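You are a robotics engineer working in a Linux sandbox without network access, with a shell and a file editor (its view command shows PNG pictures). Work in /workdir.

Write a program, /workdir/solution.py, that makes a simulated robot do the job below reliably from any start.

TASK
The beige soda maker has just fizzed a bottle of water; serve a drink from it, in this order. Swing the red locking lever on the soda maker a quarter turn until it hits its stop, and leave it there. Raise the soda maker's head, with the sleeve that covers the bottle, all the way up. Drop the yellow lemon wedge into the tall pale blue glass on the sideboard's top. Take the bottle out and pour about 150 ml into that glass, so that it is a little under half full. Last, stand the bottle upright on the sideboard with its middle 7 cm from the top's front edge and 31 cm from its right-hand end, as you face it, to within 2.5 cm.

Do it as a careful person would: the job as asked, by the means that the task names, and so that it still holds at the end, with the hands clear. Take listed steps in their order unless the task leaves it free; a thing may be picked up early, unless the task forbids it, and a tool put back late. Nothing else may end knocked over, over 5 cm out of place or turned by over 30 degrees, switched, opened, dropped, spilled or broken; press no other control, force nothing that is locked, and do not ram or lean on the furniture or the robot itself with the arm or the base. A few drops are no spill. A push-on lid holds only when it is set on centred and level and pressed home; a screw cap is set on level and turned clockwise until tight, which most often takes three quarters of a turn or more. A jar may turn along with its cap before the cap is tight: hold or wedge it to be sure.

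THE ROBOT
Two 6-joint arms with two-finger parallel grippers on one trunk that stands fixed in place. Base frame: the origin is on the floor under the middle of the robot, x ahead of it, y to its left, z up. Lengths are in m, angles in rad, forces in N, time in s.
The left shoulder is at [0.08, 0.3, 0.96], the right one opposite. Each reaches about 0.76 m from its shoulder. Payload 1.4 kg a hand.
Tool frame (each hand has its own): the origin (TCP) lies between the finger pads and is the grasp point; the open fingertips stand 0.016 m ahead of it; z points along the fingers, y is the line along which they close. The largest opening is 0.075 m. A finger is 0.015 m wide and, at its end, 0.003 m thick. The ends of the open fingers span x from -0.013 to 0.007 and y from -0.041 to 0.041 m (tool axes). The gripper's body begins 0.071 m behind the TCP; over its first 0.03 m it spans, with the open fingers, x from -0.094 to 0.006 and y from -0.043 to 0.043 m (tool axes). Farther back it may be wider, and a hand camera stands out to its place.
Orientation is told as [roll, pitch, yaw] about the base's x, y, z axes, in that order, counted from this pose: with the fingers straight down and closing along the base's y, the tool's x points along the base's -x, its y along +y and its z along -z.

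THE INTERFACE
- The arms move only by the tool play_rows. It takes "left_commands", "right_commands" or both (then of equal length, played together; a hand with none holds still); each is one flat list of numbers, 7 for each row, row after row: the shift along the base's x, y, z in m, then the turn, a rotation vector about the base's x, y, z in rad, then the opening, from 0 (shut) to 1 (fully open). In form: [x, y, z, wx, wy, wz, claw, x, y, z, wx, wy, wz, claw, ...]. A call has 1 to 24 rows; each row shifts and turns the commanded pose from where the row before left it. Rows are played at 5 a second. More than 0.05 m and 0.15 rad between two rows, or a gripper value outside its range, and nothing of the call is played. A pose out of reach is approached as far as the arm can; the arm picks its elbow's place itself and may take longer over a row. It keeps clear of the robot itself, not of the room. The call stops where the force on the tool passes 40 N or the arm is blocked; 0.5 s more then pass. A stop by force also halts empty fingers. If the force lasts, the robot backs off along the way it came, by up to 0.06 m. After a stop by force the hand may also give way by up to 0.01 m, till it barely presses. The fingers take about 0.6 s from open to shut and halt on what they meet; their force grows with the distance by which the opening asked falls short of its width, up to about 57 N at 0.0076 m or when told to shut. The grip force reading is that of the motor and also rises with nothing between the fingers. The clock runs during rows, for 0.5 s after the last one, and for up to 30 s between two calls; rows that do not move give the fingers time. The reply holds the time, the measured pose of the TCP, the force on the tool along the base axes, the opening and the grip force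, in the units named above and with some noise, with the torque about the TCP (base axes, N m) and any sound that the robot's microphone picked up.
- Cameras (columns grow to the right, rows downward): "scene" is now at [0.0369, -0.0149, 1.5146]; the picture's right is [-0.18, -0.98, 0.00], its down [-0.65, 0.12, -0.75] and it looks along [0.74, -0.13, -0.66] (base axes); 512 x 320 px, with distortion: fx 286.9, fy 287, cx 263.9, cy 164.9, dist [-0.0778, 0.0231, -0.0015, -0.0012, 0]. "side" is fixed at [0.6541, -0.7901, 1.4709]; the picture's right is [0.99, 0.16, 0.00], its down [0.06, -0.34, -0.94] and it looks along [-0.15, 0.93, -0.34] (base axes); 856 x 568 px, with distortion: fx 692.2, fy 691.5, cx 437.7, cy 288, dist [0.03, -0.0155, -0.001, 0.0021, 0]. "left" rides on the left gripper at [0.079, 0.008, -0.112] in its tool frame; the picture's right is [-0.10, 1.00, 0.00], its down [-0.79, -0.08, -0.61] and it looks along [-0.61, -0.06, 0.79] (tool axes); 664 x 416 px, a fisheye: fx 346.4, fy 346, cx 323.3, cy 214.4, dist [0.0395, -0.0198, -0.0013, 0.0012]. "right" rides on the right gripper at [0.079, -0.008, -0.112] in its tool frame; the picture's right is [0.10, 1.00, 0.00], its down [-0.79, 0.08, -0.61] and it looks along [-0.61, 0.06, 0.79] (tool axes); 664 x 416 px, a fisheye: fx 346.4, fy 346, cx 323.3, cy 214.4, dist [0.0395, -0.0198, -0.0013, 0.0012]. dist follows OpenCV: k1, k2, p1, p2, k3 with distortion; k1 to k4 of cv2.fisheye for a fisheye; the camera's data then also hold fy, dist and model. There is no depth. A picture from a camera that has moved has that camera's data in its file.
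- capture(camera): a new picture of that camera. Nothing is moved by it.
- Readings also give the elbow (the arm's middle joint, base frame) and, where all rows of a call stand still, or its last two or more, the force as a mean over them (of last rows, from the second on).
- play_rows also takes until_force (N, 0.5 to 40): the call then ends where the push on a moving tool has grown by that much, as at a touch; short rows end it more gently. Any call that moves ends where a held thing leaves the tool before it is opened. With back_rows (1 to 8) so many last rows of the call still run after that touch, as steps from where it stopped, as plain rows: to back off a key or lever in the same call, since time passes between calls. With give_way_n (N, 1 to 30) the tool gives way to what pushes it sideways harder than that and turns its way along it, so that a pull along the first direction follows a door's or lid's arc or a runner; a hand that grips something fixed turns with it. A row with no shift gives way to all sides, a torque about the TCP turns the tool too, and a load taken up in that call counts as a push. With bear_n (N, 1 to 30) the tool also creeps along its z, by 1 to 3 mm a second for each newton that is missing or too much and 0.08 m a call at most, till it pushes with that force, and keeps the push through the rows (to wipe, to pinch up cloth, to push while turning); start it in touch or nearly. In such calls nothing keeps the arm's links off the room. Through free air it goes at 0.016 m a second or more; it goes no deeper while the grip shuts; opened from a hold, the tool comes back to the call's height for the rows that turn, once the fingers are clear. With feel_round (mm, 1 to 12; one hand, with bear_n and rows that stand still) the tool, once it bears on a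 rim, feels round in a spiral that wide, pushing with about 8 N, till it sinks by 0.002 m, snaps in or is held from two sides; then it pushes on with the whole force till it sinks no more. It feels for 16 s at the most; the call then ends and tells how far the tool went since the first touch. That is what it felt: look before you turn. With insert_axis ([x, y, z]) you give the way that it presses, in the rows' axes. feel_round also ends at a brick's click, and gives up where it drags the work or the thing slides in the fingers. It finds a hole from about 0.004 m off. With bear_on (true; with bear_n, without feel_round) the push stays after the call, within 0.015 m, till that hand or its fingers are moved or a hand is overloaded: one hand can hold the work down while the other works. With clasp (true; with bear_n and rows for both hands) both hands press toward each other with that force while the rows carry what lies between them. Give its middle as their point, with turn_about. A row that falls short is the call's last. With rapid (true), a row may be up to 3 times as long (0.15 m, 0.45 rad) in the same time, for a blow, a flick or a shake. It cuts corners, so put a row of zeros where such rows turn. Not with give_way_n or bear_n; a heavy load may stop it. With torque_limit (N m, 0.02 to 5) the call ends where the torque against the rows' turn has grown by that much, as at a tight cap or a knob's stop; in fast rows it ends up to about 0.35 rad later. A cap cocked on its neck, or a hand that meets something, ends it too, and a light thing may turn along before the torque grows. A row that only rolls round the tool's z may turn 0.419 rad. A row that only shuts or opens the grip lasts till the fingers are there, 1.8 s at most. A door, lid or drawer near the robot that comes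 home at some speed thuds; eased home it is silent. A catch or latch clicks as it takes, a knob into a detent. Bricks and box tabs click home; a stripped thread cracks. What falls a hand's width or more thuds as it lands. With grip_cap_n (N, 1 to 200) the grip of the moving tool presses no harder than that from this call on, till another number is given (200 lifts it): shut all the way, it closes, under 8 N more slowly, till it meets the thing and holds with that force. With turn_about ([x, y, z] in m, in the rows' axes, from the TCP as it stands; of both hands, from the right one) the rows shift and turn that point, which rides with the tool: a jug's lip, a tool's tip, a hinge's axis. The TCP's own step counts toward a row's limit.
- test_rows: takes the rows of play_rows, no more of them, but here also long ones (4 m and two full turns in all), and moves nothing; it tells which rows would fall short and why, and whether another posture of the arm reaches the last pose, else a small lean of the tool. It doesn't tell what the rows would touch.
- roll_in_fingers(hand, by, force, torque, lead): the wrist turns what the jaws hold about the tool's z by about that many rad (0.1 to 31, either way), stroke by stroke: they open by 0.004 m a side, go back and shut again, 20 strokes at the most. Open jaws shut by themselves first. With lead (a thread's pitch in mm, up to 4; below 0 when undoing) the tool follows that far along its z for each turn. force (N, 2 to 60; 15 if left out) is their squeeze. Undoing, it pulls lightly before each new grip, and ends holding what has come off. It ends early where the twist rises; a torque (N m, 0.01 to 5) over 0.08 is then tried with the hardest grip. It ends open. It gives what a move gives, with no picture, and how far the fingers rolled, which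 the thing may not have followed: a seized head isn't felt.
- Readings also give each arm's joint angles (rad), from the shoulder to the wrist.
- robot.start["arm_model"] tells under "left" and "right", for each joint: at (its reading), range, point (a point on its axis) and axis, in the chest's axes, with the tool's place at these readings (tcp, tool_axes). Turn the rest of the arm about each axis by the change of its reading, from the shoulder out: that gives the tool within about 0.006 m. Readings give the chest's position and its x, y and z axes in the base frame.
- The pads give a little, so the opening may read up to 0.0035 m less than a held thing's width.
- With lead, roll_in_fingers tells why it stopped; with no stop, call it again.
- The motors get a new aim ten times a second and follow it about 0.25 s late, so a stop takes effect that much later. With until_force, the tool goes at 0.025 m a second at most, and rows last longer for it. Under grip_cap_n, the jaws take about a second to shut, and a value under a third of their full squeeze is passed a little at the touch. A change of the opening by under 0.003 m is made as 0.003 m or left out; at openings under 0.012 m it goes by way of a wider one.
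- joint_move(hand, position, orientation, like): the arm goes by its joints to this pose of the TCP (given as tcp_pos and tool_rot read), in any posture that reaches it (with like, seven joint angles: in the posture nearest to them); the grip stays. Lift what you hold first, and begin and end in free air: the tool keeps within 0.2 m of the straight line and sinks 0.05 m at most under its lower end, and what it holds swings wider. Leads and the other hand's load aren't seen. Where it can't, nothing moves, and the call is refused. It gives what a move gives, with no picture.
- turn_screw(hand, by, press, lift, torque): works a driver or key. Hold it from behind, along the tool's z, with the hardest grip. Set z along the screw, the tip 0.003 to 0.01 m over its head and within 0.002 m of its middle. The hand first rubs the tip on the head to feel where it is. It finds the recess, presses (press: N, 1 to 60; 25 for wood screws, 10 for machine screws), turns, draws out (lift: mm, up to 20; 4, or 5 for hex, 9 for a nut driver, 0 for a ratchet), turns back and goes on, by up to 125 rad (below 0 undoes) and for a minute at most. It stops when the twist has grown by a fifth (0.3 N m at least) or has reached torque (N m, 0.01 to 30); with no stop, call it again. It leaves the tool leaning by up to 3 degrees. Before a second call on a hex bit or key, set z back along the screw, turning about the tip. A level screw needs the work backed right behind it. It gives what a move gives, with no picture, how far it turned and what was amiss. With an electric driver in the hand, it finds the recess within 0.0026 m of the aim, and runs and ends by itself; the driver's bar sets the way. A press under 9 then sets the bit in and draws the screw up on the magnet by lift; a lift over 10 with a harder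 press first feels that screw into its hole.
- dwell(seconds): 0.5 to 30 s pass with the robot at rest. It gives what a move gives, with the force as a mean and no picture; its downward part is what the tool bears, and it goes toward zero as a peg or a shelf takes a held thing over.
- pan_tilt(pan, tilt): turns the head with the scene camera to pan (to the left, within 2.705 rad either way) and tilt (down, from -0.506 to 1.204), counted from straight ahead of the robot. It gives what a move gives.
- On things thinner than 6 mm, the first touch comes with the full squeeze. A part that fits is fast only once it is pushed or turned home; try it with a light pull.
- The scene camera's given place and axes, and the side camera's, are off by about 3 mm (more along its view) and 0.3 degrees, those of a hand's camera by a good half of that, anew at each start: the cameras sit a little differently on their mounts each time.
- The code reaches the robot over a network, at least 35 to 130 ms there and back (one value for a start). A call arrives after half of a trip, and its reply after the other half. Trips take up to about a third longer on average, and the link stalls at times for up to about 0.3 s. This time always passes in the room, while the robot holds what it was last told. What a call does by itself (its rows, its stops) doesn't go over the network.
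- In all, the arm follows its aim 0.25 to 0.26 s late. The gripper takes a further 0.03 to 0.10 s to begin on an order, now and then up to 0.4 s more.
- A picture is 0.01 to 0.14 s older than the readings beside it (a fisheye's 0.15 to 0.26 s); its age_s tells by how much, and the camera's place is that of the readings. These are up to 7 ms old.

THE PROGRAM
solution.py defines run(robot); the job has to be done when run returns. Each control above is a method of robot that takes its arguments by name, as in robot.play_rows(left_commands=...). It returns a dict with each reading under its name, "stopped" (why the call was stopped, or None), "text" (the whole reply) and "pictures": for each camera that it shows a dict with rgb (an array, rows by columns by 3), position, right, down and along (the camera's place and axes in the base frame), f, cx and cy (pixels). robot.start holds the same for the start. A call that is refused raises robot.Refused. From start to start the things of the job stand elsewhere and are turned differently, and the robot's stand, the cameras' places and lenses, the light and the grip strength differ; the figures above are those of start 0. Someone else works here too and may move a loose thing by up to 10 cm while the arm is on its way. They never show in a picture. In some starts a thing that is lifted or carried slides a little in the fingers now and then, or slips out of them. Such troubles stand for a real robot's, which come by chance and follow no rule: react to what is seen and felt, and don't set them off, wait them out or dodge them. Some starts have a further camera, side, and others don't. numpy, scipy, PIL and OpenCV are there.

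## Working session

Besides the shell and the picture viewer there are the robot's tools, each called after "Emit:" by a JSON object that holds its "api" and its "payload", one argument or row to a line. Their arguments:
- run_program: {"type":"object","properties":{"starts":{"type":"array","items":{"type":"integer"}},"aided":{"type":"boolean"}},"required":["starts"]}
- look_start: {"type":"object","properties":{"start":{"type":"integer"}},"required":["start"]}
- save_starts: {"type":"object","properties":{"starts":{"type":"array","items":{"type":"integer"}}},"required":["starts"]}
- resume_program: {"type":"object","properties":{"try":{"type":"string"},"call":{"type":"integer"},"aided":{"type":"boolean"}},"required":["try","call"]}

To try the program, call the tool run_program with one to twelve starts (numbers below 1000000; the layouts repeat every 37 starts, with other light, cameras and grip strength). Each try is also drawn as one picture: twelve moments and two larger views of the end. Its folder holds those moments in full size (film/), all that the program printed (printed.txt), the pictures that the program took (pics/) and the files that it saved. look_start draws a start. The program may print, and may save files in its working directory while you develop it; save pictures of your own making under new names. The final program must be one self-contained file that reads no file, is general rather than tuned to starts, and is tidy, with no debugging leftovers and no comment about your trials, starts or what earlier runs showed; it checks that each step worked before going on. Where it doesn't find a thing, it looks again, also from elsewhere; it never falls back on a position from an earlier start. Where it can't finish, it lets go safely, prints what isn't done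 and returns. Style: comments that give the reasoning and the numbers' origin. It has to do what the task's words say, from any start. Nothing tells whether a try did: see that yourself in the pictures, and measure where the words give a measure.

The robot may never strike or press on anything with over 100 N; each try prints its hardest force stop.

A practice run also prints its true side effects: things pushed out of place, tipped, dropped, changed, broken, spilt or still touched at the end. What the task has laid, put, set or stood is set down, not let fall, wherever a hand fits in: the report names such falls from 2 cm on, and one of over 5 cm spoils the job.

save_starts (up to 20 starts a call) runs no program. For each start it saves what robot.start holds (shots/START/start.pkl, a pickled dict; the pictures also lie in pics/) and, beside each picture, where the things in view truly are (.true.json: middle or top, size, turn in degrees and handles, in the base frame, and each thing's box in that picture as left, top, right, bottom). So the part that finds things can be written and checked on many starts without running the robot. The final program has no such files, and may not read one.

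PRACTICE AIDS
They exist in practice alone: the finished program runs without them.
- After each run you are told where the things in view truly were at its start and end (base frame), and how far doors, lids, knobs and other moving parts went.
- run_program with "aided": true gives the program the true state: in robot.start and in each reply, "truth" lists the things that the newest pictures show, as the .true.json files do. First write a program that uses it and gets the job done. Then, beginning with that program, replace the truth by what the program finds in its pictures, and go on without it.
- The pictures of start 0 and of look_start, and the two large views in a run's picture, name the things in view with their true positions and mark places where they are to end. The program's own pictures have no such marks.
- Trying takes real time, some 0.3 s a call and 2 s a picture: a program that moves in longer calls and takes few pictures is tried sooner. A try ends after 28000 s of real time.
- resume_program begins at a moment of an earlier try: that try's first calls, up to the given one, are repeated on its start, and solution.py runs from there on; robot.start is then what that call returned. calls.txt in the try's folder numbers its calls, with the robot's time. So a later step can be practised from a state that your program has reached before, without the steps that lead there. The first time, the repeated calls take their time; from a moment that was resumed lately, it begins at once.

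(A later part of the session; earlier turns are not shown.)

```bash
cd /workdir; cat src/10_geom.py src/30_arm.py
```

```text
import collections
import contextlib
import functools
import itertools
import re

import cv2
import numpy as np
from scipy.ndimage import gaussian_filter, maximum_filter
from scipy.spatial import ConvexHull
from scipy.spatial.transform import Rotation


class Trouble(Exception):
    """A step that can't be done or didn't work."""


# ---------------------------------------------------------------- small geometry

UP = np.array([0.0, 0.0, 1.0])
deg = np.radians


def unit(v):
    return v / (np.linalg.norm(v, axis=-1, keepdims=True) + 1e-12)


def turn(v):
    return Rotation.from_rotvec(v).as_matrix()


def turn_of(R):
    return Rotation.from_matrix(R).as_rotvec()


def about(axis, angle):
    """Rotation about the x (0), y (1) or z (2) axis; the angle may be an array."""
    c, s = np.cos(angle), np.sin(angle)
    R = np.zeros(np.shape(angle) + (3, 3))
    i, j = (axis + 1) % 3, (axis + 2) % 3
    R[..., axis, axis], R[..., i, i], R[..., j, j], R[..., j, i], R[..., i, j] = 1, c, c, s, -s
    return R


def heading(angle):
    return np.array([np.cos(angle), np.sin(angle), 0.0])


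def level(v):
    """The level direction that v points in."""
    return unit(v * [1, 1, 0])


def azimuth(v):
    return np.arctan2(v[1], v[0])


def wrap(angle):
    return (angle + np.pi) % (2 * np.pi) - np.pi


FINGERS_DOWN = np.diag([-1.0, 1.0, -1.0])


def aim(yaw, pitch, roll=0.0):
    """Tool axes with the fingers along yaw, pitch above level; at roll 0 the camera hangs below."""
    return about(2, yaw) @ about(1, -np.pi / 2 - pitch) @ FINGERS_DOWN @ about(2, roll)


def between(a, b, step=0.01, angle=0.06):
    """Poses (place, axes) on the straight way from a to b, without a."""
    d, w = b[0] - a[0], turn_of(b[1] @ a[1].T)
    n = max(1, int(np.ceil(max(np.linalg.norm(d) / step, np.linalg.norm(w) / angle))))
    return [(a[0] + d * k / n, turn(w * k / n) @ a[1]) for k in range(1, n + 1)]


def along(poses, step=0.01, angle=0.06):
    return poses[:1] + [p for a, b in zip(poses, poses[1:]) for p in between(a, b, step, angle)]


# ---------------------------------------------------------------- the arms' kinematics and shape
# Lengths and ranges are those of robot.start["arm_model"], without its idle third joint.

SIDE = {"left": 1.0, "right": -1.0}
UPPER_ARM, FOREARM, FOREARM_KINK, WRIST = 0.264, 0.2522, 0.240, 0.0741
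REACH = UPPER_ARM + FOREARM  # from the shoulder to the knuckle, which is the wrist's first joint
WRIST_TO_TCP = np.array([0.0441, 0.0, 0.1662])
JOINT_LOW = np.array([-2.583, -1.536, 0.035, -1.536, 0.035, -2.059])
JOINT_HIGH = np.array([3.019, 2.059, 3.054, 1.536, 3.107, 2.059])
FULL_GAP = 0.075


def mount(side):
    return np.array([0.06, 0.3 * SIDE[side], 0.96])


def bearing(side, point):
    return azimuth(point - mount(side))


def stance_of(side, poses):
    """Each pose as the arm's swing, the knuckle's reach and height, and the wrist's pitch, yaw and roll."""
    P, R = np.array([p[0] for p in poses]), np.array([p[1] for p in poses])
    W = P - R @ WRIST_TO_TCP - mount(side)
    swing = np.arctan2(W[:, 1], W[:, 0])
    R = about(2, -swing) @ R
    x, z = R[:, :, 0], R[:, :, 2]
    tip = (np.arctan2(z[:, 0], z[:, 2]) + np.pi / 2) % (2 * np.pi) - np.pi / 2
    x0 = np.stack([np.cos(tip), 0 * tip, -np.sin(tip)], 1)
    return np.stack([swing, np.hypot(W[:, 0], W[:, 1]) - WRIST * np.sin(tip), W[:, 2] - WRIST * np.cos(tip), tip,
                     np.arcsin(np.clip(z[:, 1], -1, 1)),
                     np.arctan2((x * np.cross(z, x0)).sum(1), (x * x0).sum(1))], 1)


def poses_of(side, stances):
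    swing, r, h, tip, yaw, roll = np.transpose(stances)
    R = about(2, swing) @ about(1, tip) @ about(0, -yaw) @ about(2, roll)
    r, h = r + WRIST * np.sin(tip), h + WRIST * np.cos(tip)
    return list(zip(mount(side) + np.stack([r * np.cos(swing), r * np.sin(swing), h], 1) + R @ WRIST_TO_TCP, R))


def span_of(stances):
    """The knuckle's distance from the shoulder, which lies 0.02 m off the axis of the swing."""
    return np.hypot(stances[:, 1] - 0.02, stances[:, 2])


def stretched(stances, span):
    """The stances with the knuckle that far from the shoulder."""
    result = stances.copy()
    result[:, 1:3] = [0.02, 0] + (stances[:, 1:3] - [0.02, 0]) * (span / span_of(stances))[:, None]
    return result


def joints_for(side, poses):
    """Joint angles (elbow up) for each pose, and the spare reach in m (below 0: out of reach)."""
    s, (swing, r, h, tip, yaw, roll) = SIDE[side], stance_of(side, poses).T
    span = np.hypot(r - 0.02, h)
    bend = np.arccos(np.clip((span ** 2 - UPPER_ARM ** 2 - FOREARM ** 2) / (2 * UPPER_ARM * FOREARM), -1, 1))
    lean = np.arctan2(r - 0.02, h) - np.arctan2(FOREARM * np.sin(bend), UPPER_ARM + FOREARM * np.cos(bend))
    Q = np.stack([-s * swing, lean, bend + FOREARM_KINK, tip - lean - bend - FOREARM_KINK,
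                  np.pi / 2 + s * yaw, -s * roll], 1)
    # A radian short of a joint's end counts like 0.1 m of reach.
    spare = np.minimum(REACH - span, 0.1 * np.minimum(Q - JOINT_LOW, JOINT_HIGH - Q).min(1))
    return Q, spare


def links_at(side, Q):
    """The TCP's places and axes for rows of joint angles, and balls that fill the arm up to the wrist."""
    s, Q = SIDE[side], np.atleast_2d(Q)
    swing = about(2, -s * Q[:, 0])

    def ray_at(angle):
        return (swing @ np.stack([np.sin(angle), 0 * angle, np.cos(angle)], 1)[..., None])[..., 0]

    tip = Q[:, 1] + Q[:, 2] + Q[:, 3]
    shoulder = mount(side) + 0.02 * swing[:, :, 0]
    elbow = shoulder + UPPER_ARM * ray_at(Q[:, 1])
    knuckle = elbow + FOREARM * ray_at(Q[:, 1] + Q[:, 2] - FOREARM_KINK)
    wrist = knuckle + WRIST * ray_at(tip)
    R = swing @ about(1, tip) @ about(0, -s * (Q[:, 4] - np.pi / 2)) @ about(2, -s * Q[:, 5])
    heel, outward = elbow + 0.06 * ray_at(Q[:, 1] + Q[:, 2] - np.pi / 2), ray_at(tip - np.pi / 2)
    balls = [shoulder + (elbow - shoulder) * t for t in (0.35, 0.55, 0.75, 1.0)]
    balls += [heel + (knuckle - heel) * t for t in np.linspace(0, 1, 7)]
    balls += [(knuckle + wrist) / 2, wrist + 0.045 * outward, wrist + 0.07 * outward]
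    return wrist + R @ WRIST_TO_TCP, R, np.stack(balls, 1)


# Radii of those balls, measured in pictures: upper arm, elbow, forearm, wrist and its motor.
LINK_RADII = np.array([0.04] * 3 + [0.055] + [0.04] * 7 + [0.038, 0.04, 0.04])
# Sections of a finger, measured likewise: z, x from, x to, thickness. It is a tapering plate.
FINGER = np.array([[0.016, -0.009, 0.006, 0.003], [-0.012, -0.028, 0.008, 0.007],
                   [-0.055, -0.060, 0.011, 0.024], [-0.080, -0.075, 0.011, 0.024]])
# Its outline in the hand's camera: out along the inner face, round the tip, and back along the outer face.
FINGER_OUTLINE = np.array([[-39.5, 0.6, -30], [-7.5, 0.6, 16.7], [5.4, 0.6, 16.7], [5.4, 3.3, 16.7],
                           [7, 7.3, -13], [9, 18.2, -45]]) / 1000


def finger_points(gap, sign, depths=FINGER[:, 0], across=2):
    cut = [[np.interp(-z, -FINGER[:, 0], FINGER[:, k]) for k in (1, 2, 3)] for z in depths]
    return np.array([[x, sign * y, z] for z, (x0, x1, thick) in zip(depths, cut)
                     for x in np.linspace(x0, x1, across) for y in (gap / 2, gap / 2 + thick)])


def inside_finger(local):
    """How far points of the tool frame lie within the fingers' outline, seen along the line of closing."""
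    x, z = local[..., 0], local[..., 2]
    x0, x1 = (np.interp(-z, -FINGER[:, 0], FINGER[:, k]) for k in (1, 2))
    return np.minimum(np.minimum(0.83 * (x - x0), x1 - x), FINGER[0, 0] - z)  # that edge slants by 34 degrees


@functools.lru_cache(None)
def hand_balls(side, gap):
    """Balls (x, y, z, radius in the tool frame) that fill a hand: fingers, body, motor and camera."""
    depths = [0.016, 0.004, -0.012, -0.026, -0.04, -0.055, -0.07]
    balls = [[*p, 0.001] for sign in (1, -1) for p in finger_points(gap, sign, depths, 3)]
    balls += [[x, y, -0.086, 0.016] for x in (-0.079, -0.056, -0.032, -0.009) for y in (-0.028, 0, 0.028)]
    balls += [[-0.044, 0, z, 0.036] for z in (-0.115, -0.145, -0.175)]
    balls += [[x, 0.005 * SIDE[side], -0.122, 0.009] for x in (0.0, 0.017, 0.034, 0.051, 0.068)]
    return np.array(balls + [[0.086, 0.008 * SIDE[side], -0.12, 0.021]])


# ---------------------------------------------------------------- what is in the way

def block(middle, yaw, half_a, half_b, low, high, corner=0.0):
    """An upright box with rounded upright edges, as a row of numbers."""
    return [middle[0], middle[1], yaw, half_a, half_b, low, high, corner]


def post(middle, radius, low, high):
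    return block(middle, 0.0, radius, radius, low, high, radius)


def distance_to(blocks, P):
    """Signed distance from each point to the nearest block."""
    x, y, yaw, half_a, half_b, low, high, corner = np.asarray(blocks).T
    dx, dy = P[..., 0, None] - x, P[..., 1, None] - y
    a = np.abs(dx * np.cos(yaw) + dy * np.sin(yaw)) - half_a + corner
    b = np.abs(dy * np.cos(yaw) - dx * np.sin(yaw)) - half_b + corner
    flat = np.hypot(np.maximum(a, 0), np.maximum(b, 0)) + np.minimum(np.maximum(a, b), 0) - corner
    tall = np.maximum(low - P[..., 2, None], P[..., 2, None] - high)
    return (np.hypot(np.maximum(flat, 0), np.maximum(tall, 0)) + np.minimum(np.maximum(flat, tall), 0)).min(-1)


def gaps_to(blocks, poses, balls):
    """For each pose, the least gap between the blocks and balls that ride with the tool."""
    centres = np.array([p + balls[:, :3] @ R.T for p, R in poses])
    return (distance_to(blocks, centres) - balls[:, 3]).min(1)


def clearance(side, poses, balls, blocks):
    """The same for the whole arm. Its links count 0.01 m thicker, since no camera checks where they are."""
    links = links_at(side, joints_for(side, poses)[0])[2]
    return np.minimum(gaps_to(blocks, poses, balls), (distance_to(blocks, links) - LINK_RADII - 0.01).min(1))


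# ---------------------------------------------------------------- one arm

# The joints act like springs with dry friction. Both were measured against the robot's readings.
STIFFNESS = np.array([80.0, 80.0, 80.0, 16.0, 10.0, 10.0])       # N m per rad
FRICTION = np.array([6.0, 12.5, 7.0, 6.5, 4.5, 4.5]) / 1000      # rad by which a joint stops short
PLAY = 0.003                                                     # of the first, this much doesn't show in its reading
STILL = [0.0] * 6
HAND_CAMERA_ERROR = np.repeat([0.0015, deg(0.17)], 3)            # as the robot's description gives it


def span_table(extra):
    """Spans as read, and as they truly are less the extra by which the bent arm is longer than it reads.

    The extra stems from the elbow's angle, which does ever less as the arm gets straight. The table ends
    where the true span grows no more. The curve was fitted to pictures taken while stretching."""
    bend = np.linspace(3.1, 0.15, 200)
    slope = REACH / 2 * np.sin(bend / 2)
    true = REACH * np.cos((bend - extra * slope / (slope ** 2 + 0.0124 ** 2)) / 2)
    end = np.argmax(np.diff(true, append=0) < 0) + 1
    return REACH * np.cos(bend[:end] / 2), true[:end] - extra


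class Arm:
    """Moves one hand. Poses are true ones: the motors' readings, put right by what the camera found."""

    def __init__(self, robot, readings, side):
        self.robot, self.readings, self.side = robot, readings, side
        self.error = np.zeros(6)                         # from the stance as read to the true one
        self.spans = span_table(0.0)
        self.opening = min(1.0, self.gap() / FULL_GAP)
        self.holds = None                                # the name of what the hand carries
        self.load = np.zeros((0, 4))                     # balls that fill it
        self.push = np.zeros(3)                          # the force that the hand is meant to exert
        self.push_at = np.zeros(3)                       # where it acts, in the tool frame
        self.heard = ""
        self.camera = Fit(np.zeros(6))                   # how far the camera is off on its mount
        self.start_afresh()
        self.in_tool_frame(robot.start["pictures"][side])

    def start_afresh(self):
        """After a stop, the robot goes on from where the hand is."""
        self.slack = np.zeros(6)                         # the way each joint last went, -1 to 1
        self.told = self.raw()                           # the pose that the robot last was told
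        self.goal = self.told                            # the pose that it is meant to read
        self.lead = (np.zeros(3), np.eye(3))             # what trim() found it has to be told on top
        if self.holds != "bottle":
            self.push = np.zeros(3)

    def value(self, name):
        return self.readings[f"{self.side}_{name}"]

    def gap(self):
        return float(self.value("finger_gap"))

    def raw(self):
        R = Rotation.from_euler("xyz", self.value("tool_rot")).as_matrix() @ FINGERS_DOWN
        return np.array(self.value("tcp_pos"), float), R

    def read(self):
        (p, R), play = self.raw(), about(2, SIDE[self.side] * PLAY * self.slack[0])
        return mount(self.side) + play @ (p - mount(self.side)), play @ R

    def unerring(self, pose):
        """The true stance at a pose as read, but for the error."""
        stances = stance_of(self.side, [pose])
        return stretched(stances, np.interp(span_of(stances), *self.spans))

    def true(self, pose):
        return poses_of(self.side, self.unerring(pose) + self.error)[0]

    def pose(self):
        return self.true(self.read())

    def meant(self):
        return self.true(self.goal)

    def as_read(self, poses):
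        stances = stance_of(self.side, poses) - self.error
        return poses_of(self.side, stretched(stances, np.interp(span_of(stances), *self.spans[::-1])))

    def spare(self, poses):
        """The reach that is left at each pose."""
        span = span_of(stance_of(self.side, poses) - self.error)
        return np.minimum(self.spans[1][-1] - span, joints_for(self.side, self.as_read(poses))[1])

    def balls(self, gap):
        return np.vstack([hand_balls(self.side, round(gap, 3)), self.load])

    def hide_in(self, view):
        """Mask this arm in a picture from another camera; 0.015 m more covers the readings' error."""
        p, R = self.pose()
        links, balls = links_at(self.side, joints_for(self.side, [(p, R)])[0])[2][0], self.balls(self.gap())
        for centre, radius in zip(np.vstack([links, p + balls[:, :3] @ R.T]), np.r_[LINK_RADII, balls[:, 3]]):
            depth = (centre - view.eye) @ view.axes[2]
            if depth > 0.1:
                u, v = view.pixel(centre)
                cv2.circle(view.hidden, (int(u), int(v)), int((radius + 0.015) * view.f / depth), 1, -1)

    def rows_for(self, q):
        """Rows that bring the joints to q, against their friction and with the push."""
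        P, R, _ = links_at(self.side, q + np.vstack([np.zeros(6), 1e-4 * np.eye(6)]))
        spot = P + R @ self.push_at
        torque = (spot[1:] - spot[0]) @ self.push / 1e-4
        q = q + FRICTION * self.slack + torque / STIFFNESS
        (p,), (R,), _ = links_at(self.side, q)
        rows = []
        for p, R in between(self.told, (p + self.lead[0], self.lead[1] @ R), 0.048, 0.145):
            rows.append([*(p - self.told[0]), *turn_of(R @ self.told[1].T)])
            self.told = (p, R)
        return rows

    def rows_through(self, poses, speed, push=None):
        """Rows through the poses at that speed (m/s), while the push changes to the one given."""
        step, angle = speed / 5, min(0.13, speed * 1.2)
        fine = along([self.goal] + self.as_read(poses), min(step / 5, 0.002), angle / 5)
        # Near full stretch the true hand strays from its readings unless the elbow goes slowly.
        bend = np.maximum(joints_for(self.side, fine)[0][:, 2] - FOREARM_KINK, 0.25)
        cost = np.cumsum([0] + [max(np.linalg.norm(b[0] - a[0]) / step, np.linalg.norm(turn_of(b[1] @ a[1].T)) / angle,
                                    elbow / 0.11) for a, b, elbow in zip(fine, fine[1:], np.abs(np.diff(np.log(bend))))])
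        push = self.push if push is None else np.asarray(push, float)
        count = max(1, int(np.ceil(max(cost[-1], np.linalg.norm(push - self.push) / 4))))  # 4 N fill a row
        picks = [np.abs(cost - c).argmin() for c in np.linspace(0, cost[-1], count + 1)[:-1]] + [-1]
        Q, rows = joints_for(self.side, [fine[k] for k in picks])[0], []
        for before, q, self.push in zip(Q, Q[1:], np.linspace(self.push, push, count + 1)[1:]):
            self.slack = np.clip(self.slack + (q - before) / 0.0015, -1, 1)
            rows += self.rows_for(q)
        self.goal = fine[-1]
        return rows

    def play(self, rows, **options):
        """Play rows of (shift, turn), and collect what was heard."""
        for first in range(0, len(rows), 24):
            flat = [float(v) for row in rows[first:first + 24] for v in (*row, self.opening)]
            reply = self.robot.play_rows(**{f"{self.side}_commands": flat}, **options)
            self.readings.update(reply)
            self.heard += "".join(line for line in reply["text"].splitlines() if line.startswith("heard"))
            short = max(map(float, re.findall(r"short by ([\d.]+) m", reply["text"])), default=0)
            if reply["stopped"] or short > 0.006:
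                self.start_afresh()
                raise Trouble(f"the {self.side} hand was stopped: {reply['stopped'] or 'out of reach'}")

    def follow(self, poses, speed=0.1, rest=0, push=None):
        self.play(self.rows_through(poses, speed, push) + [STILL] * rest)

    def hop(self):
        """Go to the pose last worked out by a joint move, which a sagging load can't stop as it stops rows."""
        p, R = self.told
        angles = Rotation.from_matrix(R @ FINGERS_DOWN).as_euler("xyz")
        try:
            self.readings.update(self.robot.joint_move(hand=self.side, position=p.tolist(), orientation=angles.tolist(),
                                                       like=list(self.value("joint angles"))))
        except self.robot.Refused as refusal:
            raise Trouble(f"the {self.side} arm can't go there: {refusal}") from None
        if self.readings["stopped"]:
            raise Trouble(f"the {self.side} hand was stopped with its load: {self.readings['stopped']}")

    def carry(self, poses, push=None):
        """Go through the poses with a load, in hops so short that it neither sloshes nor swings wide."""
        for pose in along([self.meant()] + poses, 0.08, 0.45)[1:]:
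            self.rows_through([pose], 0.1, push)
            self.hop()

    def miss(self):
        """Shift and turn from where the hand reads to where it is meant to."""
        p, R = self.read()
        return self.goal[0] - p, turn_of(self.goal[1] @ R.T)

    def trim(self, within=0.0015, times=3):
        """In free air, make up what the hand still misses its goal by."""
        for _ in range(times):
            d, w = self.miss()
            if np.linalg.norm(d) < within and np.linalg.norm(w) < 12 * within:
                return
            q, now = joints_for(self.side, [self.goal, self.read()])[0]
            self.slack = np.where(np.abs(q - now) > 0.002, np.sign(q - now), self.slack)
            share = min(0.85, 0.02 / np.linalg.norm(d))
            if self.holds != "bottle" and np.linalg.norm(self.lead[0] + share * d) > 0.011:  # friction takes 0.008 m
                raise Trouble(f"something holds the {self.side} hand back")
            self.lead = (self.lead[0] + share * d, turn(share * w) @ self.lead[1])
            rows = self.rows_for(q)
            self.hop() if self.holds == "bottle" else self.play(rows)

    def set_gap(self, gap, **options):
        self.opening = float(np.clip(gap / FULL_GAP, 0, 1))
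        self.play([STILL] * 3, **options)

    def has_lost_it(self):
        """Fingers that shut on nothing read under 0.003 m, and the thinnest thing held is 0.012 m wide."""
        return self.holds is not None and self.gap() < 0.007

    def let_go(self, gap):
        self.holds, self.load = None, self.load[:0]
        self.set_gap(gap, grip_cap_n=200)

    def in_tool_frame(self, picture):
        """The view from this hand, its fingers masked. The open fingers' clearest outline tells how the camera sits."""
        view, (p, R) = View(picture), self.raw()
        view.correct((view.eye - p) @ R - view.eye, R.T)
        if self.gap() > 0.05:
            corners = FINGER_OUTLINE + [0, self.gap() / 2, 0]
            edges = {f"clear edge {k} {sign}": np.linspace(*corners[k:k + 2], 3) * [1, sign, 1]
                     for k in range(len(corners) - 1) for sign in (1, -1)}
            fit = settle(view, lambda x: as_seen(edges, view.eye, x), self.camera.x, np.zeros(6), HAND_CAMERA_ERROR,
                         (5, 3, 1.8, 1.1))
            if fit.score > max(self.camera.score, 0.8):
                self.camera = fit
        view.correct(self.camera.x[:3], turn(self.camera.x[3:]))
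        body = rounded_box((-0.094, 0.008), (-0.043, 0.043), (-0.16, -0.066))
        for solid in (finger_points(self.gap(), 1), finger_points(self.gap(), -1), body):
            view.hidden |= view.cover(solid, 6)
        return view

    def look(self):
        """A picture from this hand, which has to be at rest."""
        reply = self.robot.capture(camera=self.side)
        self.readings.update(reply)
        view, (p, R) = self.in_tool_frame(reply["pictures"][self.side]), self.pose()
        view.correct(p + R @ view.eye - view.eye, R)
        return view

    def learn(self, view, x):
        """Take over that the camera of this view was off by the shift x[:3] and the turn x[3:6]."""
        (p, R), twist = self.pose(), turn(x[3:6])
        found, read = stance_of(self.side, [(view.eye + x[:3] + twist @ (p - view.eye), twist @ R), self.read()])[:, None]
        if span_of(read)[0] < REACH - 0.025:
            self.spans = span_table((span_of(found) - span_of(read))[0])
        self.error = (found - self.unerring(self.read()))[0]
        view.correct(x[:3], twist)


# ---------------------------------------------------------------- choosing how to move

def backed(pose, by, rise=0.0):
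    """The pose drawn back along the fingers, but at no less than that slope."""
    return pose[0] - by * np.minimum(pose[1][:, 2], [1, 1, -rise]), pose[1]


class Plan:
    """One way of doing a move: a hand, its opening, its poses, and a cost for being awkward."""

    def __init__(self, arm, gap, poses, cost=0.0, **details):
        self.arm, self.gap, self.poses, self.cost = arm, gap, poses, cost
        self.rise = 0.0  # the least slope at which the hand comes down to its first pose
        self.__dict__.update(details)

    def backed(self, by, k=0):
        return backed(self.poses[k], by, self.rise)

    def gaps(self, blocks, poses=None):
        return clearance(self.arm.side, poses or self.poses, self.arm.balls(self.gap), blocks)

    def way_in(self, blocks, k=0):
        """The clearance on the way to a pose. It counts for less far from it, where the hand goes less exactly."""
        by = np.array([0, 0.015, 0.03, 0.06, 0.1])
        return (self.gaps(blocks, [self.backed(d, k) for d in by]) / np.minimum(1 + by / 0.04, 2)).min()


def best_plan(plans, room, wanted=0.005, least_spare=0.007):
    """The cheapest plan that is in reach and touches nothing, or None.

    room(plan) is its least clearance. A plan costs the more the less of that, and of spare reach, it has."""
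    for arm in {plan.arm for plan in plans}:
        own = [plan for plan in plans if plan.arm is arm]
        spare = arm.spare([pose for plan in own for pose in plan.poses])
        for plan, plan.spare in zip(own, np.minimum.reduceat(spare, np.cumsum([0] + [len(p.poses) for p in own[:-1]]))):
            plan.cost += np.exp(-max(plan.spare, 0) / 0.012)
    best = None
    for plan in sorted((plan for plan in plans if plan.spare > least_spare), key=lambda plan: plan.cost):
        if best and plan.cost >= best.cost - 0.01:
            break
        plan.room = room(plan)
        plan.cost += np.exp(-max(plan.room, 0) / wanted)
        if plan.room > 0 and (not best or plan.cost < best.cost):
            best = plan
    return best


def find_way(arm, start, goal, gap, blocks, costs=lambda poses: 0.0):
    """Poses from start to goal, or None. Where the direct way isn't clear, the arm draws in or rises for it."""
    a, b = stance_of(arm.side, [start, goal])
    plans = []
    for inward, up, share in itertools.product((0, 0.03, 0.06, 0.1, 0.15, 0.22), (0, 0.04, 0.09, 0.16), (0.5, 0.25, 0)):
        if inward or up or share == 0.5:
            vias = [a + (b - a) * t + [0, -inward, up, 0, 0, 0] for t in (share, 1 - share)]
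            stances = np.concatenate([[a]] + [np.linspace(c, d, 9)[1:] for c, d in zip([a] + vias, vias + [b])])
            poses = poses_of(arm.side, stances)
            steps = np.linalg.norm(np.diff([p for p, _ in poses], axis=0), axis=1)
            plans.append(Plan(arm, gap, poses, 0.8 * steps.sum() + costs(poses), gone=np.r_[0, np.cumsum(steps)]))

    def room(plan):
        # The ends are given, however tight they are, so that clearance counts for less near them.
        gaps, from_end = plan.gaps(blocks), np.minimum(plan.gone, plan.gone[-1] - plan.gone)
        lack = np.maximum(0.03 - np.where(plan.gone < plan.gone[-1] / 2, gaps[0], gaps[-1]), 0)
        return (gaps + lack * np.maximum(1 - from_end / 0.08, 0)).min() - 0.008

    best = best_plan(plans, room, 0.015, min(0.004, arm.spare([start])[0] - 0.002))
    return best and best.poses[1:]


def thinned(start, poses, step=0.075, angle=0.42):
    """Few of these poses, the last among them, yet so many that they lie within a hop of each other."""
    kept = [start]
    for pose, after in zip(poses, poses[1:]):
        if len(between(kept[-1], after, step, angle)) > 1:
            kept.append(pose)
    return kept[1:] + poses[-1:]
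```

```bash
cd /workdir; cat src/25_things.py src/50_workplace.py
```

```text
# ---------------------------------------------------------------- the things
# Their sizes were measured in calibrated pictures. Where they stand is always seen anew.

TOP = 0.86  # height of the sideboard's top
# The maker's frame: origin under the nozzle, a toward its back, b to its left, z from the floor.
PIVOT = np.array([0.050, -0.058, 1.185])  # the lever's shaft, at half height of its red flag
HEAD_TRAVEL = 0.135
TAB_UNDERSIDE = 1.1227
BASE_TOP = 0.874
MAKER_BODY = {
    "base": rounded_box((-0.0705, 0.160), (-0.065, 0.065), (TOP, BASE_TOP), 0.04, 0.003),
    "column": rounded_box((0.0594, 0.1557), (-0.0502, 0.0502), (BASE_TOP, 1.30), 0.0285, 0.0065),
    "rail": rounded_box((0.0577, 0.0604), (-0.0113, 0.0113), (1.09, 1.2895))}
MAKER_HEAD = {
    "head": rounded_box((-0.0493, 0.0562), (-0.04, 0.04), (1.1124, 1.1553), 0.025, 0.0095),
    "tab": rounded_box((-0.0746, -0.0483), (-0.025, 0.025), (TAB_UNDERSIDE, 1.1326), 0.002, 0.002),
    "collar": lathe((0.0233, 1.1042), (0.0233, 1.1134))}
FLAG = rounded_box((-0.0038, 0.0038), (-0.0305, 0.018), (-0.012, 0.012), 0.002, 0.002)
LATCH_TOP, HEAD_UNDERSIDE = 1.168, 1.1124
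# The bottle, from its foot up: body, cone and neck.
BOTTLE_R, NECK_R, SHOULDER_H, NECK_H, BOTTLE_H = 0.04, 0.0165, 0.1575, 0.213, 0.23
BOTTLE = {"clear bottle": lathe((BOTTLE_R, 0), (BOTTLE_R, SHOULDER_H), (NECK_R, NECK_H))}
NECK = {"clear neck": lathe((NECK_R, NECK_H), (NECK_R, BOTTLE_H))}
GLASS_R, RIM, GLASS_FLOOR = 0.036, TOP + 0.13, TOP + 0.008
GLASS = {"clear glass": lathe((0.0317, TOP), (GLASS_R, RIM)),
         "clear glass, outer rim": lathe((GLASS_R, RIM - 3e-4), (GLASS_R, RIM)),
         "clear glass, inner rim": lathe((0.0337, RIM - 3e-4), (0.0337, RIM))}
LEMON = rounded_box((-0.021, 0.021), (-0.006, 0.006), (TOP, TOP + 0.014), 0.0055)
LEMON_Z = TOP + 0.007
SLAB, TOP_DEPTH = 0.02, 0.5  # the thickness of the sideboard's top, and from its front edge to the wall


def moved(solids, place):
    return {name: place + solid for name, solid in solids.items()}


def glass_inside(z):
    """The glass's inner radius at that height."""
    return np.interp(z, [GLASS_FLOOR, RIM], [0.0287, 0.0335])


def glass_holds(z):
    """The ml in the glass with the water at that height: a cone's frustum, less 5 ml for the wedge."""
    r0, r = glass_inside(GLASS_FLOOR), glass_inside(z)
    return 1e6 * np.pi / 3 * (z - GLASS_FLOOR) * (r0 * r0 + r0 * r + r * r) - 5


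def tilt_that_leaves(ml):
    """The bottle's tilt at which so much lies under its lip, summed over slices of its inside."""
    z, x = np.arange(0.004, BOTTLE_H, 0.001)[:, None], np.arange(-BOTTLE_R, BOTTLE_R, 0.0005)
    lip = NECK_R - 0.0025
    r = np.interp(z, [SHOULDER_H, NECK_H], [BOTTLE_R - 0.001, lip])
    cells = np.sqrt(np.maximum(r * r - x * x, 0))  # twice this in m, by 1 by 0.5 mm, is this in ml
    tilts = deg(np.arange(100, 39, -1.0))
    return np.interp(ml, [cells[(z - BOTTLE_H) * np.cos(t) < (x - lip) * np.sin(t)].sum() for t in tilts], tilts)


class Frame:
    """Where a thing stands and which way it faces."""

    def __init__(self, x, y, yaw=0.0):
        self.origin, self.yaw = np.array([x, y, 0.0]), yaw

    def place(self, local):
        return self.origin + np.asarray(local) @ about(2, self.yaw).T

    def local(self, point):
        return (np.asarray(point) - self.origin) @ about(2, self.yaw)


class Maker(Frame):
    def __init__(self, x, y, yaw, lever=0.0, lift=0.0):
        super().__init__(x, y, yaw)
        self.lever, self.lift = lever, lift

    def solids(self, bottle=True):
        parts = {**MAKER_BODY, **moved(MAKER_HEAD, self.lift * UP), "flag": PIVOT + FLAG @ about(2, self.lever).T,
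                 **(moved(BOTTLE, BASE_TOP * UP) if bottle else {})}
        return {name: self.place(solid) for name, solid in parts.items()}

    def changed(self, **numbers):
        x, y, _ = self.origin
        return Maker(**{"x": x, "y": y, "yaw": self.yaw, "lever": self.lever, "lift": self.lift, **numbers})

    def body_blocks(self):
        return [block(self.place([0.045, 0, 0]), self.yaw, 0.115, 0.065, TOP, BASE_TOP, 0.04),
                block(self.place([0.107, 0, 0]), self.yaw, 0.05, 0.05, TOP, 1.30, 0.028),
                block(self.place([0.075, -0.055, 0]), self.yaw, 0.032, 0.014, 1.14, 1.153)]  # the lever's bracket

    def head_blocks(self):
        """Head, collar, fizz button, nozzle and, last, the tab."""
        z = self.lift
        return [block(self.place([0.003, 0, 0]), self.yaw, 0.053, 0.04, 1.119 + z, 1.148 + z, 0.025),
                block(self.place([0.003, 0, 0]), self.yaw, 0.048, 0.035, HEAD_UNDERSIDE + z, 1.156 + z, 0.02),
                post(self.origin, 0.0233, 1.104 + z, 1.12 + z),
                post(self.place([0.005, 0, 0]), 0.022, 1.15 + z, 1.164 + z),
                post(self.origin, 0.003, 0.976 + z, 1.11 + z),
                block(self.place([-0.06, 0, 0]), self.yaw, 0.015, 0.025, TAB_UNDERSIDE + z, 1.133 + z)]

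    def lever_blocks(self):
        """The red flag and the steel latch under it."""
        yaw = self.yaw + self.lever
        pivot, left = self.place(PIVOT), heading(yaw + np.pi / 2)
        return [block(pivot - 0.006 * left, yaw, 0.004, 0.0245, 1.173, 1.197),
                block(pivot + 0.017 * left, yaw, 0.005, 0.023, 1.156, LATCH_TOP)]


def bottle_blocks(foot):
    z = foot[2]
    return [post(foot, BOTTLE_R, z, z + 0.172), post(foot, 0.034, z, z + 0.192), post(foot, 0.026, z, z + NECK_H),
            post(foot, NECK_R, z, z + BOTTLE_H)]




# ---------------------------------------------------------------- the workplace

# How far a hand's camera may be off (m, rad): in a new posture, and a short move after a fix.
FAR_OFF, NEARLY_RIGHT = (0.012, 0.05), (0.005, 0.02)


class Workplace:
    """What is known of the things, and the two arms that work on them."""

    def __init__(self, robot):
        self.robot, self.readings = robot, dict(robot.start)
        self.arms = [Arm(robot, self.readings, side) for side in SIDE]
        self.parked = set()
        self.head_error = np.zeros(6)
        self.maker = self.top = self.glass = None
        self.glass_floor = None      # its colours when the glass was last seen from the head
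        self.bottle = None           # its foot, while it stands
        self.grip = None             # how it sits in the hand
        self.slides = 0              # how often it was seen to have slid there
        self.fill = None             # the ml in the bottle
        self.poured = 0.0            # the ml in the glass
        self.lemon_served = False
        self.lift_force = 13.5       # N: the maker's head slides from about 13 N on
        self.plan = self.pick = None  # the plan under way, and the one by which the wedge was picked up
        self.failed = []             # the plans that went wrong in this step

    def holder(self, name):
        return next((arm for arm in self.arms if arm.holds == name), None)

    def other(self, arm):
        return next(other for other in self.arms if other is not arm)

    def bottle_is_inside(self):
        return self.bottle is not None and self.bottle[2] > TOP + 0.005

    # ------------------------------------------------------------ looking from the head

    def picture(self, camera="scene"):
        view = View(self.robot.capture(camera=camera)["pictures"][camera])
        if camera == "scene":
            view.correct(self.head_error[:3], turn(self.head_error[3:]))
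        for arm in self.arms:
            arm.hide_in(view)
        return view

    def look_for(self, name, finder):
        """What the finder makes of a picture; if need be with the arms away, the head turned, or from the side."""
        found = finder(self.picture())
        if found is None:
            self.park(*self.arms)
            found = finder(self.picture())
        pan, tilt = self.readings["head pan, tilt"]
        turns = 0
        for left, down in ((0.35, 0), (-0.35, 0), (0, 0.25), (0.8, 0), (-0.8, 0)):
            if found is None:
                self.robot.pan_tilt(pan=pan + left, tilt=min(tilt + down, 1.2))
                found, turns = finder(self.picture()), turns + 1
        if turns and self.maker:
            self.robot.pan_tilt(pan=pan, tilt=tilt)
        if found is None and "side" in self.robot.start["pictures"]:
            found = finder(self.picture("side"))
        if found is None:
            raise Trouble(f"{name} isn't to be seen")
        return found

    def survey(self):
        self.maker, self.head_error = self.look_for("the soda maker", find_maker)
        self.bottle = self.maker.place(BASE_TOP * UP)
        self.top = self.look_for("the sideboard's corner", lambda view: find_top(view, self.maker))
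        self.fill = self.look_for("the water in the bottle", lambda view: bottle_holds(view, self.bottle))
        self.locate_glass()

    def is_free(self, spots):
        """Which spots lie on the top, in front of or beside the maker, where a loose thing may be."""
        (a, b, _), (depth, along_top, _) = self.maker.local(spots).T, self.top.local(spots).T
        return (depth > 0) & (depth < TOP_DEPTH) & (along_top > 0) & (b < 0.5) & ((np.abs(b) > 0.07) | (a < -0.07))

    def locate_glass(self):
        steps = np.arange(0.03, 1.0, 0.008)
        spots = self.top.place([[a, b, 0] for a in steps[steps < TOP_DEPTH] for b in steps])
        a, b, _ = self.maker.local(spots).T
        spots = spots[self.is_free(spots) & ((b < 0) | (a < -0.09))]  # the water filter on the left is blue, too

        def finder(view):
            foot = find_glass(view, spots)
            return None if foot is None else (foot, floor_colours(view, foot))

        last, self.glass = self.glass, None
        try:
            last, self.glass_floor = self.look_for("the glass", finder)
        finally:
            self.glass = last

    def locate_maker(self):
        """Pushes shuffle the maker by some millimetres, and the bottle in it."""
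        inside = self.bottle_is_inside()

        def finder(view):
            steps = np.array(list(itertools.product((0, -0.015, 0.015), (0,), (0, -0.1, 0.1))))
            fit = seek(view, lambda x: self.maker.changed(x=x[0], y=x[1], yaw=x[2]).solids(inside),
                       np.r_[self.maker.origin[:2], self.maker.yaw] + steps, np.array([0.02, 0.02, 0.15]), 40)
            return fit.x if fit.score > GOOD_FIT and len(fit.hits) > 100 else None

        x, y, yaw = self.look_for("the soda maker", finder)
        self.maker = self.maker.changed(x=x, y=y, yaw=yaw)
        if inside:
            self.bottle = self.maker.place(BASE_TOP * UP)

    def read_lever(self):
        """The head's camera reads it to within 8 degrees. That tells a lever gone astray, but not one at its stop."""
        fit = fit_moving(self.picture(), self.maker, "lever", *HEAD_CAMERA_ERROR[2:4])
        if min(fit.score, fit.part("flag")) > GOOD_FIT + 0.1 and abs(fit.x[6] - self.maker.lever) > deg(13):
            self.maker.lever = float(np.clip(fit.x[6], 0, deg(80)))

    def locate_bottle(self):
        """It is sought where it was let go, and then as far off as someone may have moved it."""
        def finder(view):
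            for within in (0.04, 0.11):
                foot = find_again(view, BOTTLE, self.bottle, within)
                if foot is not None and self.is_free(foot[None])[0] and distance_to(
                        self.blocks("bottle", "top"), foot + 0.01 * UP) > BOTTLE_R / 2:
                    return foot
            return None

        self.bottle = self.look_for("the bottle", finder)

    def look_round(self):
        """With the empty hands out of the way, see anew where everything stands."""
        self.park(*(arm for arm in self.arms if not arm.holds))
        self.locate_maker()
        self.read_lever()
        self.locate_glass()
        if self.bottle is not None and not self.bottle_is_inside():
            self.locate_bottle()

    # ------------------------------------------------------------ moving

    def blocks(self, *without):
        """What the arms keep clear of. Until the glass is found, it may stand anywhere ahead."""
        maker, top, parts = self.maker, self.top, {}
        if maker:
            base, *body = maker.body_blocks()
            parts.update(base=[base], body=body, head=maker.head_blocks(), lever=maker.lever_blocks())
            # Other appliances stand to the maker's left, as far forward as it does.
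            parts["others"] = [block(maker.place([0.22, 1.165, 0]), maker.yaw, 0.25, 1.0, 0, 1.3)]
        if top:
            parts["top"] = [block(top.place([0.5, 1.0, 0]), top.yaw, 0.5, 1.0, 0, TOP)]
            parts["wall"] = [block(top.place([TOP_DEPTH + 0.5, 0, 0]), top.yaw, 0.5, 3.0, 0, 3.0)]
            far_left = top.local(maker.origin)[1] + 1.4
            parts["others"].append(block(top.place([0.6, far_left, 0]), top.yaw, 0.5, 1.0, 0, 1.3))
        if self.bottle is not None:
            parts["bottle"] = bottle_blocks(self.bottle)
        parts["glass"] = [block([2.3, 0], 0, 2.0, 3.0, 0, RIM - 0.03) if self.glass is None
                          else post(self.glass, GLASS_R + 0.004, TOP, RIM)]
        return [row for name, rows in parts.items() if name not in without for row in rows]

    def choose(self, plans, room, **options):
        """The best plan, or None. One that is much like a plan that went wrong costs more."""
        for old, plan in itertools.product(self.failed, plans):
            if plan.arm is old.arm:
                plan.cost += 0.3 * np.exp(-np.linalg.norm(plan.poses[0][1] - old.poses[0][1]) / 0.3)
        return best_plan(plans, room, **options)

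    def travel(self, arm, pose, gap=None):
        """Take one hand to a pose in free air. The other waits aside, so that the two never meet."""
        self.park(self.other(arm))
        self.go(arm, pose, gap)

    def go(self, arm, pose, gap=None):
        self.parked.discard(arm)
        way = find_way(arm, arm.meant(), pose, max(arm.gap(), gap or 0), self.blocks())
        if way is None:
            raise Trouble(f"the {arm.side} hand has no clear way")
        if gap is not None:
            arm.opening = gap / FULL_GAP
        if arm.holds == "bottle":
            arm.carry(thinned(arm.meant(), way))
        else:
            arm.follow(way, 0.2, rest=1)

    def park(self, *arms):
        """Draw these arms in above the things, and swing them out of the head's view."""
        for arm in arms:
            if arm not in self.parked:
                p, R = arm.meant()
                if p[2] < RIM - 0.05 and arm.holds != "bottle":
                    arm.follow([(p + 0.06 * UP, R)], 0.2)
                ahead = bearing(arm.side, self.maker.origin) if self.maker else 0.0
                swing = np.clip(ahead + SIDE[arm.side] * deg(70), deg(-80), deg(80))
                height, pitch = (1.27, GRIP_PITCH) if arm.holds == "bottle" else (1.12, -0.3)
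                self.go(arm, (mount(arm.side) * [1, 1, 0] + 0.36 * heading(swing) + height * UP, aim(swing, pitch)))
                self.parked.add(arm)

    def back_off(self):
        """After trouble, give up what has slipped out, and take each empty hand out the way it came."""
        for arm in self.arms:
            if arm.has_lost_it():
                if arm.holds == "bottle":
                    self.bottle = arm.pose()[0] * [1, 1, 0] + TOP * UP
                arm.let_go(0.04)
            if arm not in self.parked and arm.holds != "bottle":
                if not arm.holds and arm.opening == 0 and arm.gap() > 0.007:
                    arm.let_go(FULL_GAP)
                pose = arm.pose()
                tight = clearance(arm.side, [pose], arm.balls(arm.gap()), self.blocks())[0] < 0.03
                arm.follow([backed(pose, 0.08 * tight)], 0.06, push=0 * UP)

    # ------------------------------------------------------------ looking from the hands

    def fix(self, arm, off=NEARLY_RIGHT, solids=None):
        """Correct the arm by a picture of the maker, or of other solids. Returns whether they were made out."""
        view = arm.look()
        fit = camera_error(view, solids or self.maker.solids(self.bottle_is_inside()), *off)
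        if fit.score < GOOD_FIT or len(fit.hits) < 60:
            return False
        arm.learn(view, fit.x)
        return True

    def fix_by_glass(self, arm, off=FAR_OFF):
        """Correct the arm by the glass. A correction that is too large for the arm means that the glass was moved."""
        known, before = (arm.error, arm.spans), arm.pose()[0]
        if not self.fix(arm, off, moved(GLASS, self.glass)) or np.linalg.norm(arm.pose()[0] - before) > 3 * off[0]:
            arm.error, arm.spans = known
            raise Trouble("the glass isn't where it was seen")

    def measure(self, arm, name, expected, off=NEARLY_RIGHT):
        """Correct the arm, and read the maker's lever or lift. Returns the reading and its uncertainty.

        From close by, the head may hide the part. So a second look is taken from farther back."""
        parts, values = MOVING[name]
        for back in (0, 0.07):
            if back:
                arm.follow([backed(arm.meant(), back, 0.4)], 0.08, rest=1)
            view = arm.look()
            for off in {off: 0, FAR_OFF: 0}:
                fit = fit_moving(view, self.maker.changed(**{name: expected}), name, *off)
                if fit.score > GOOD_FIT and fit.part(parts[0]) > 0.35:
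                    arm.learn(view, fit.x)
                    return float(np.clip(fit.x[6], 0, values[-1])), fit.error[6]
        raise Trouble(f"the maker's {name} can't be made out")

    def stand_off(self, plan):
        """Take the hand to where it points at the plan's first pose, and an error of 0.04 m does no harm."""
        poses = [plan.backed(by) for by in (0.06, 0.08, 0.1, 0.12, 0.15)]
        gaps = np.minimum(plan.gaps(self.blocks(), poses), 0.04)
        self.plan = plan
        self.travel(plan.arm, poses[gaps.argmax()], plan.gap)

    def approach(self, plan):
        """Take the hand to the plan's first pose. The arm is corrected far off, and again 0.03 m short of it."""
        arm = plan.arm
        self.stand_off(plan)
        if not self.fix(arm, FAR_OFF):
            raise Trouble(f"the {arm.side} hand can't make out the maker")
        if arm.spare(plan.poses).min() < min(plan.spare / 2, 0.004):
            self.plan = None  # the plan wasn't at fault
            raise Trouble(f"the {arm.side} arm is shorter than it reads")
        arm.follow([plan.backed(0.03)], 0.07)
        arm.trim(0.003)
        self.fix(arm)
        arm.follow([plan.poses[0]], 0.04)
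        arm.trim(0.0012)
```

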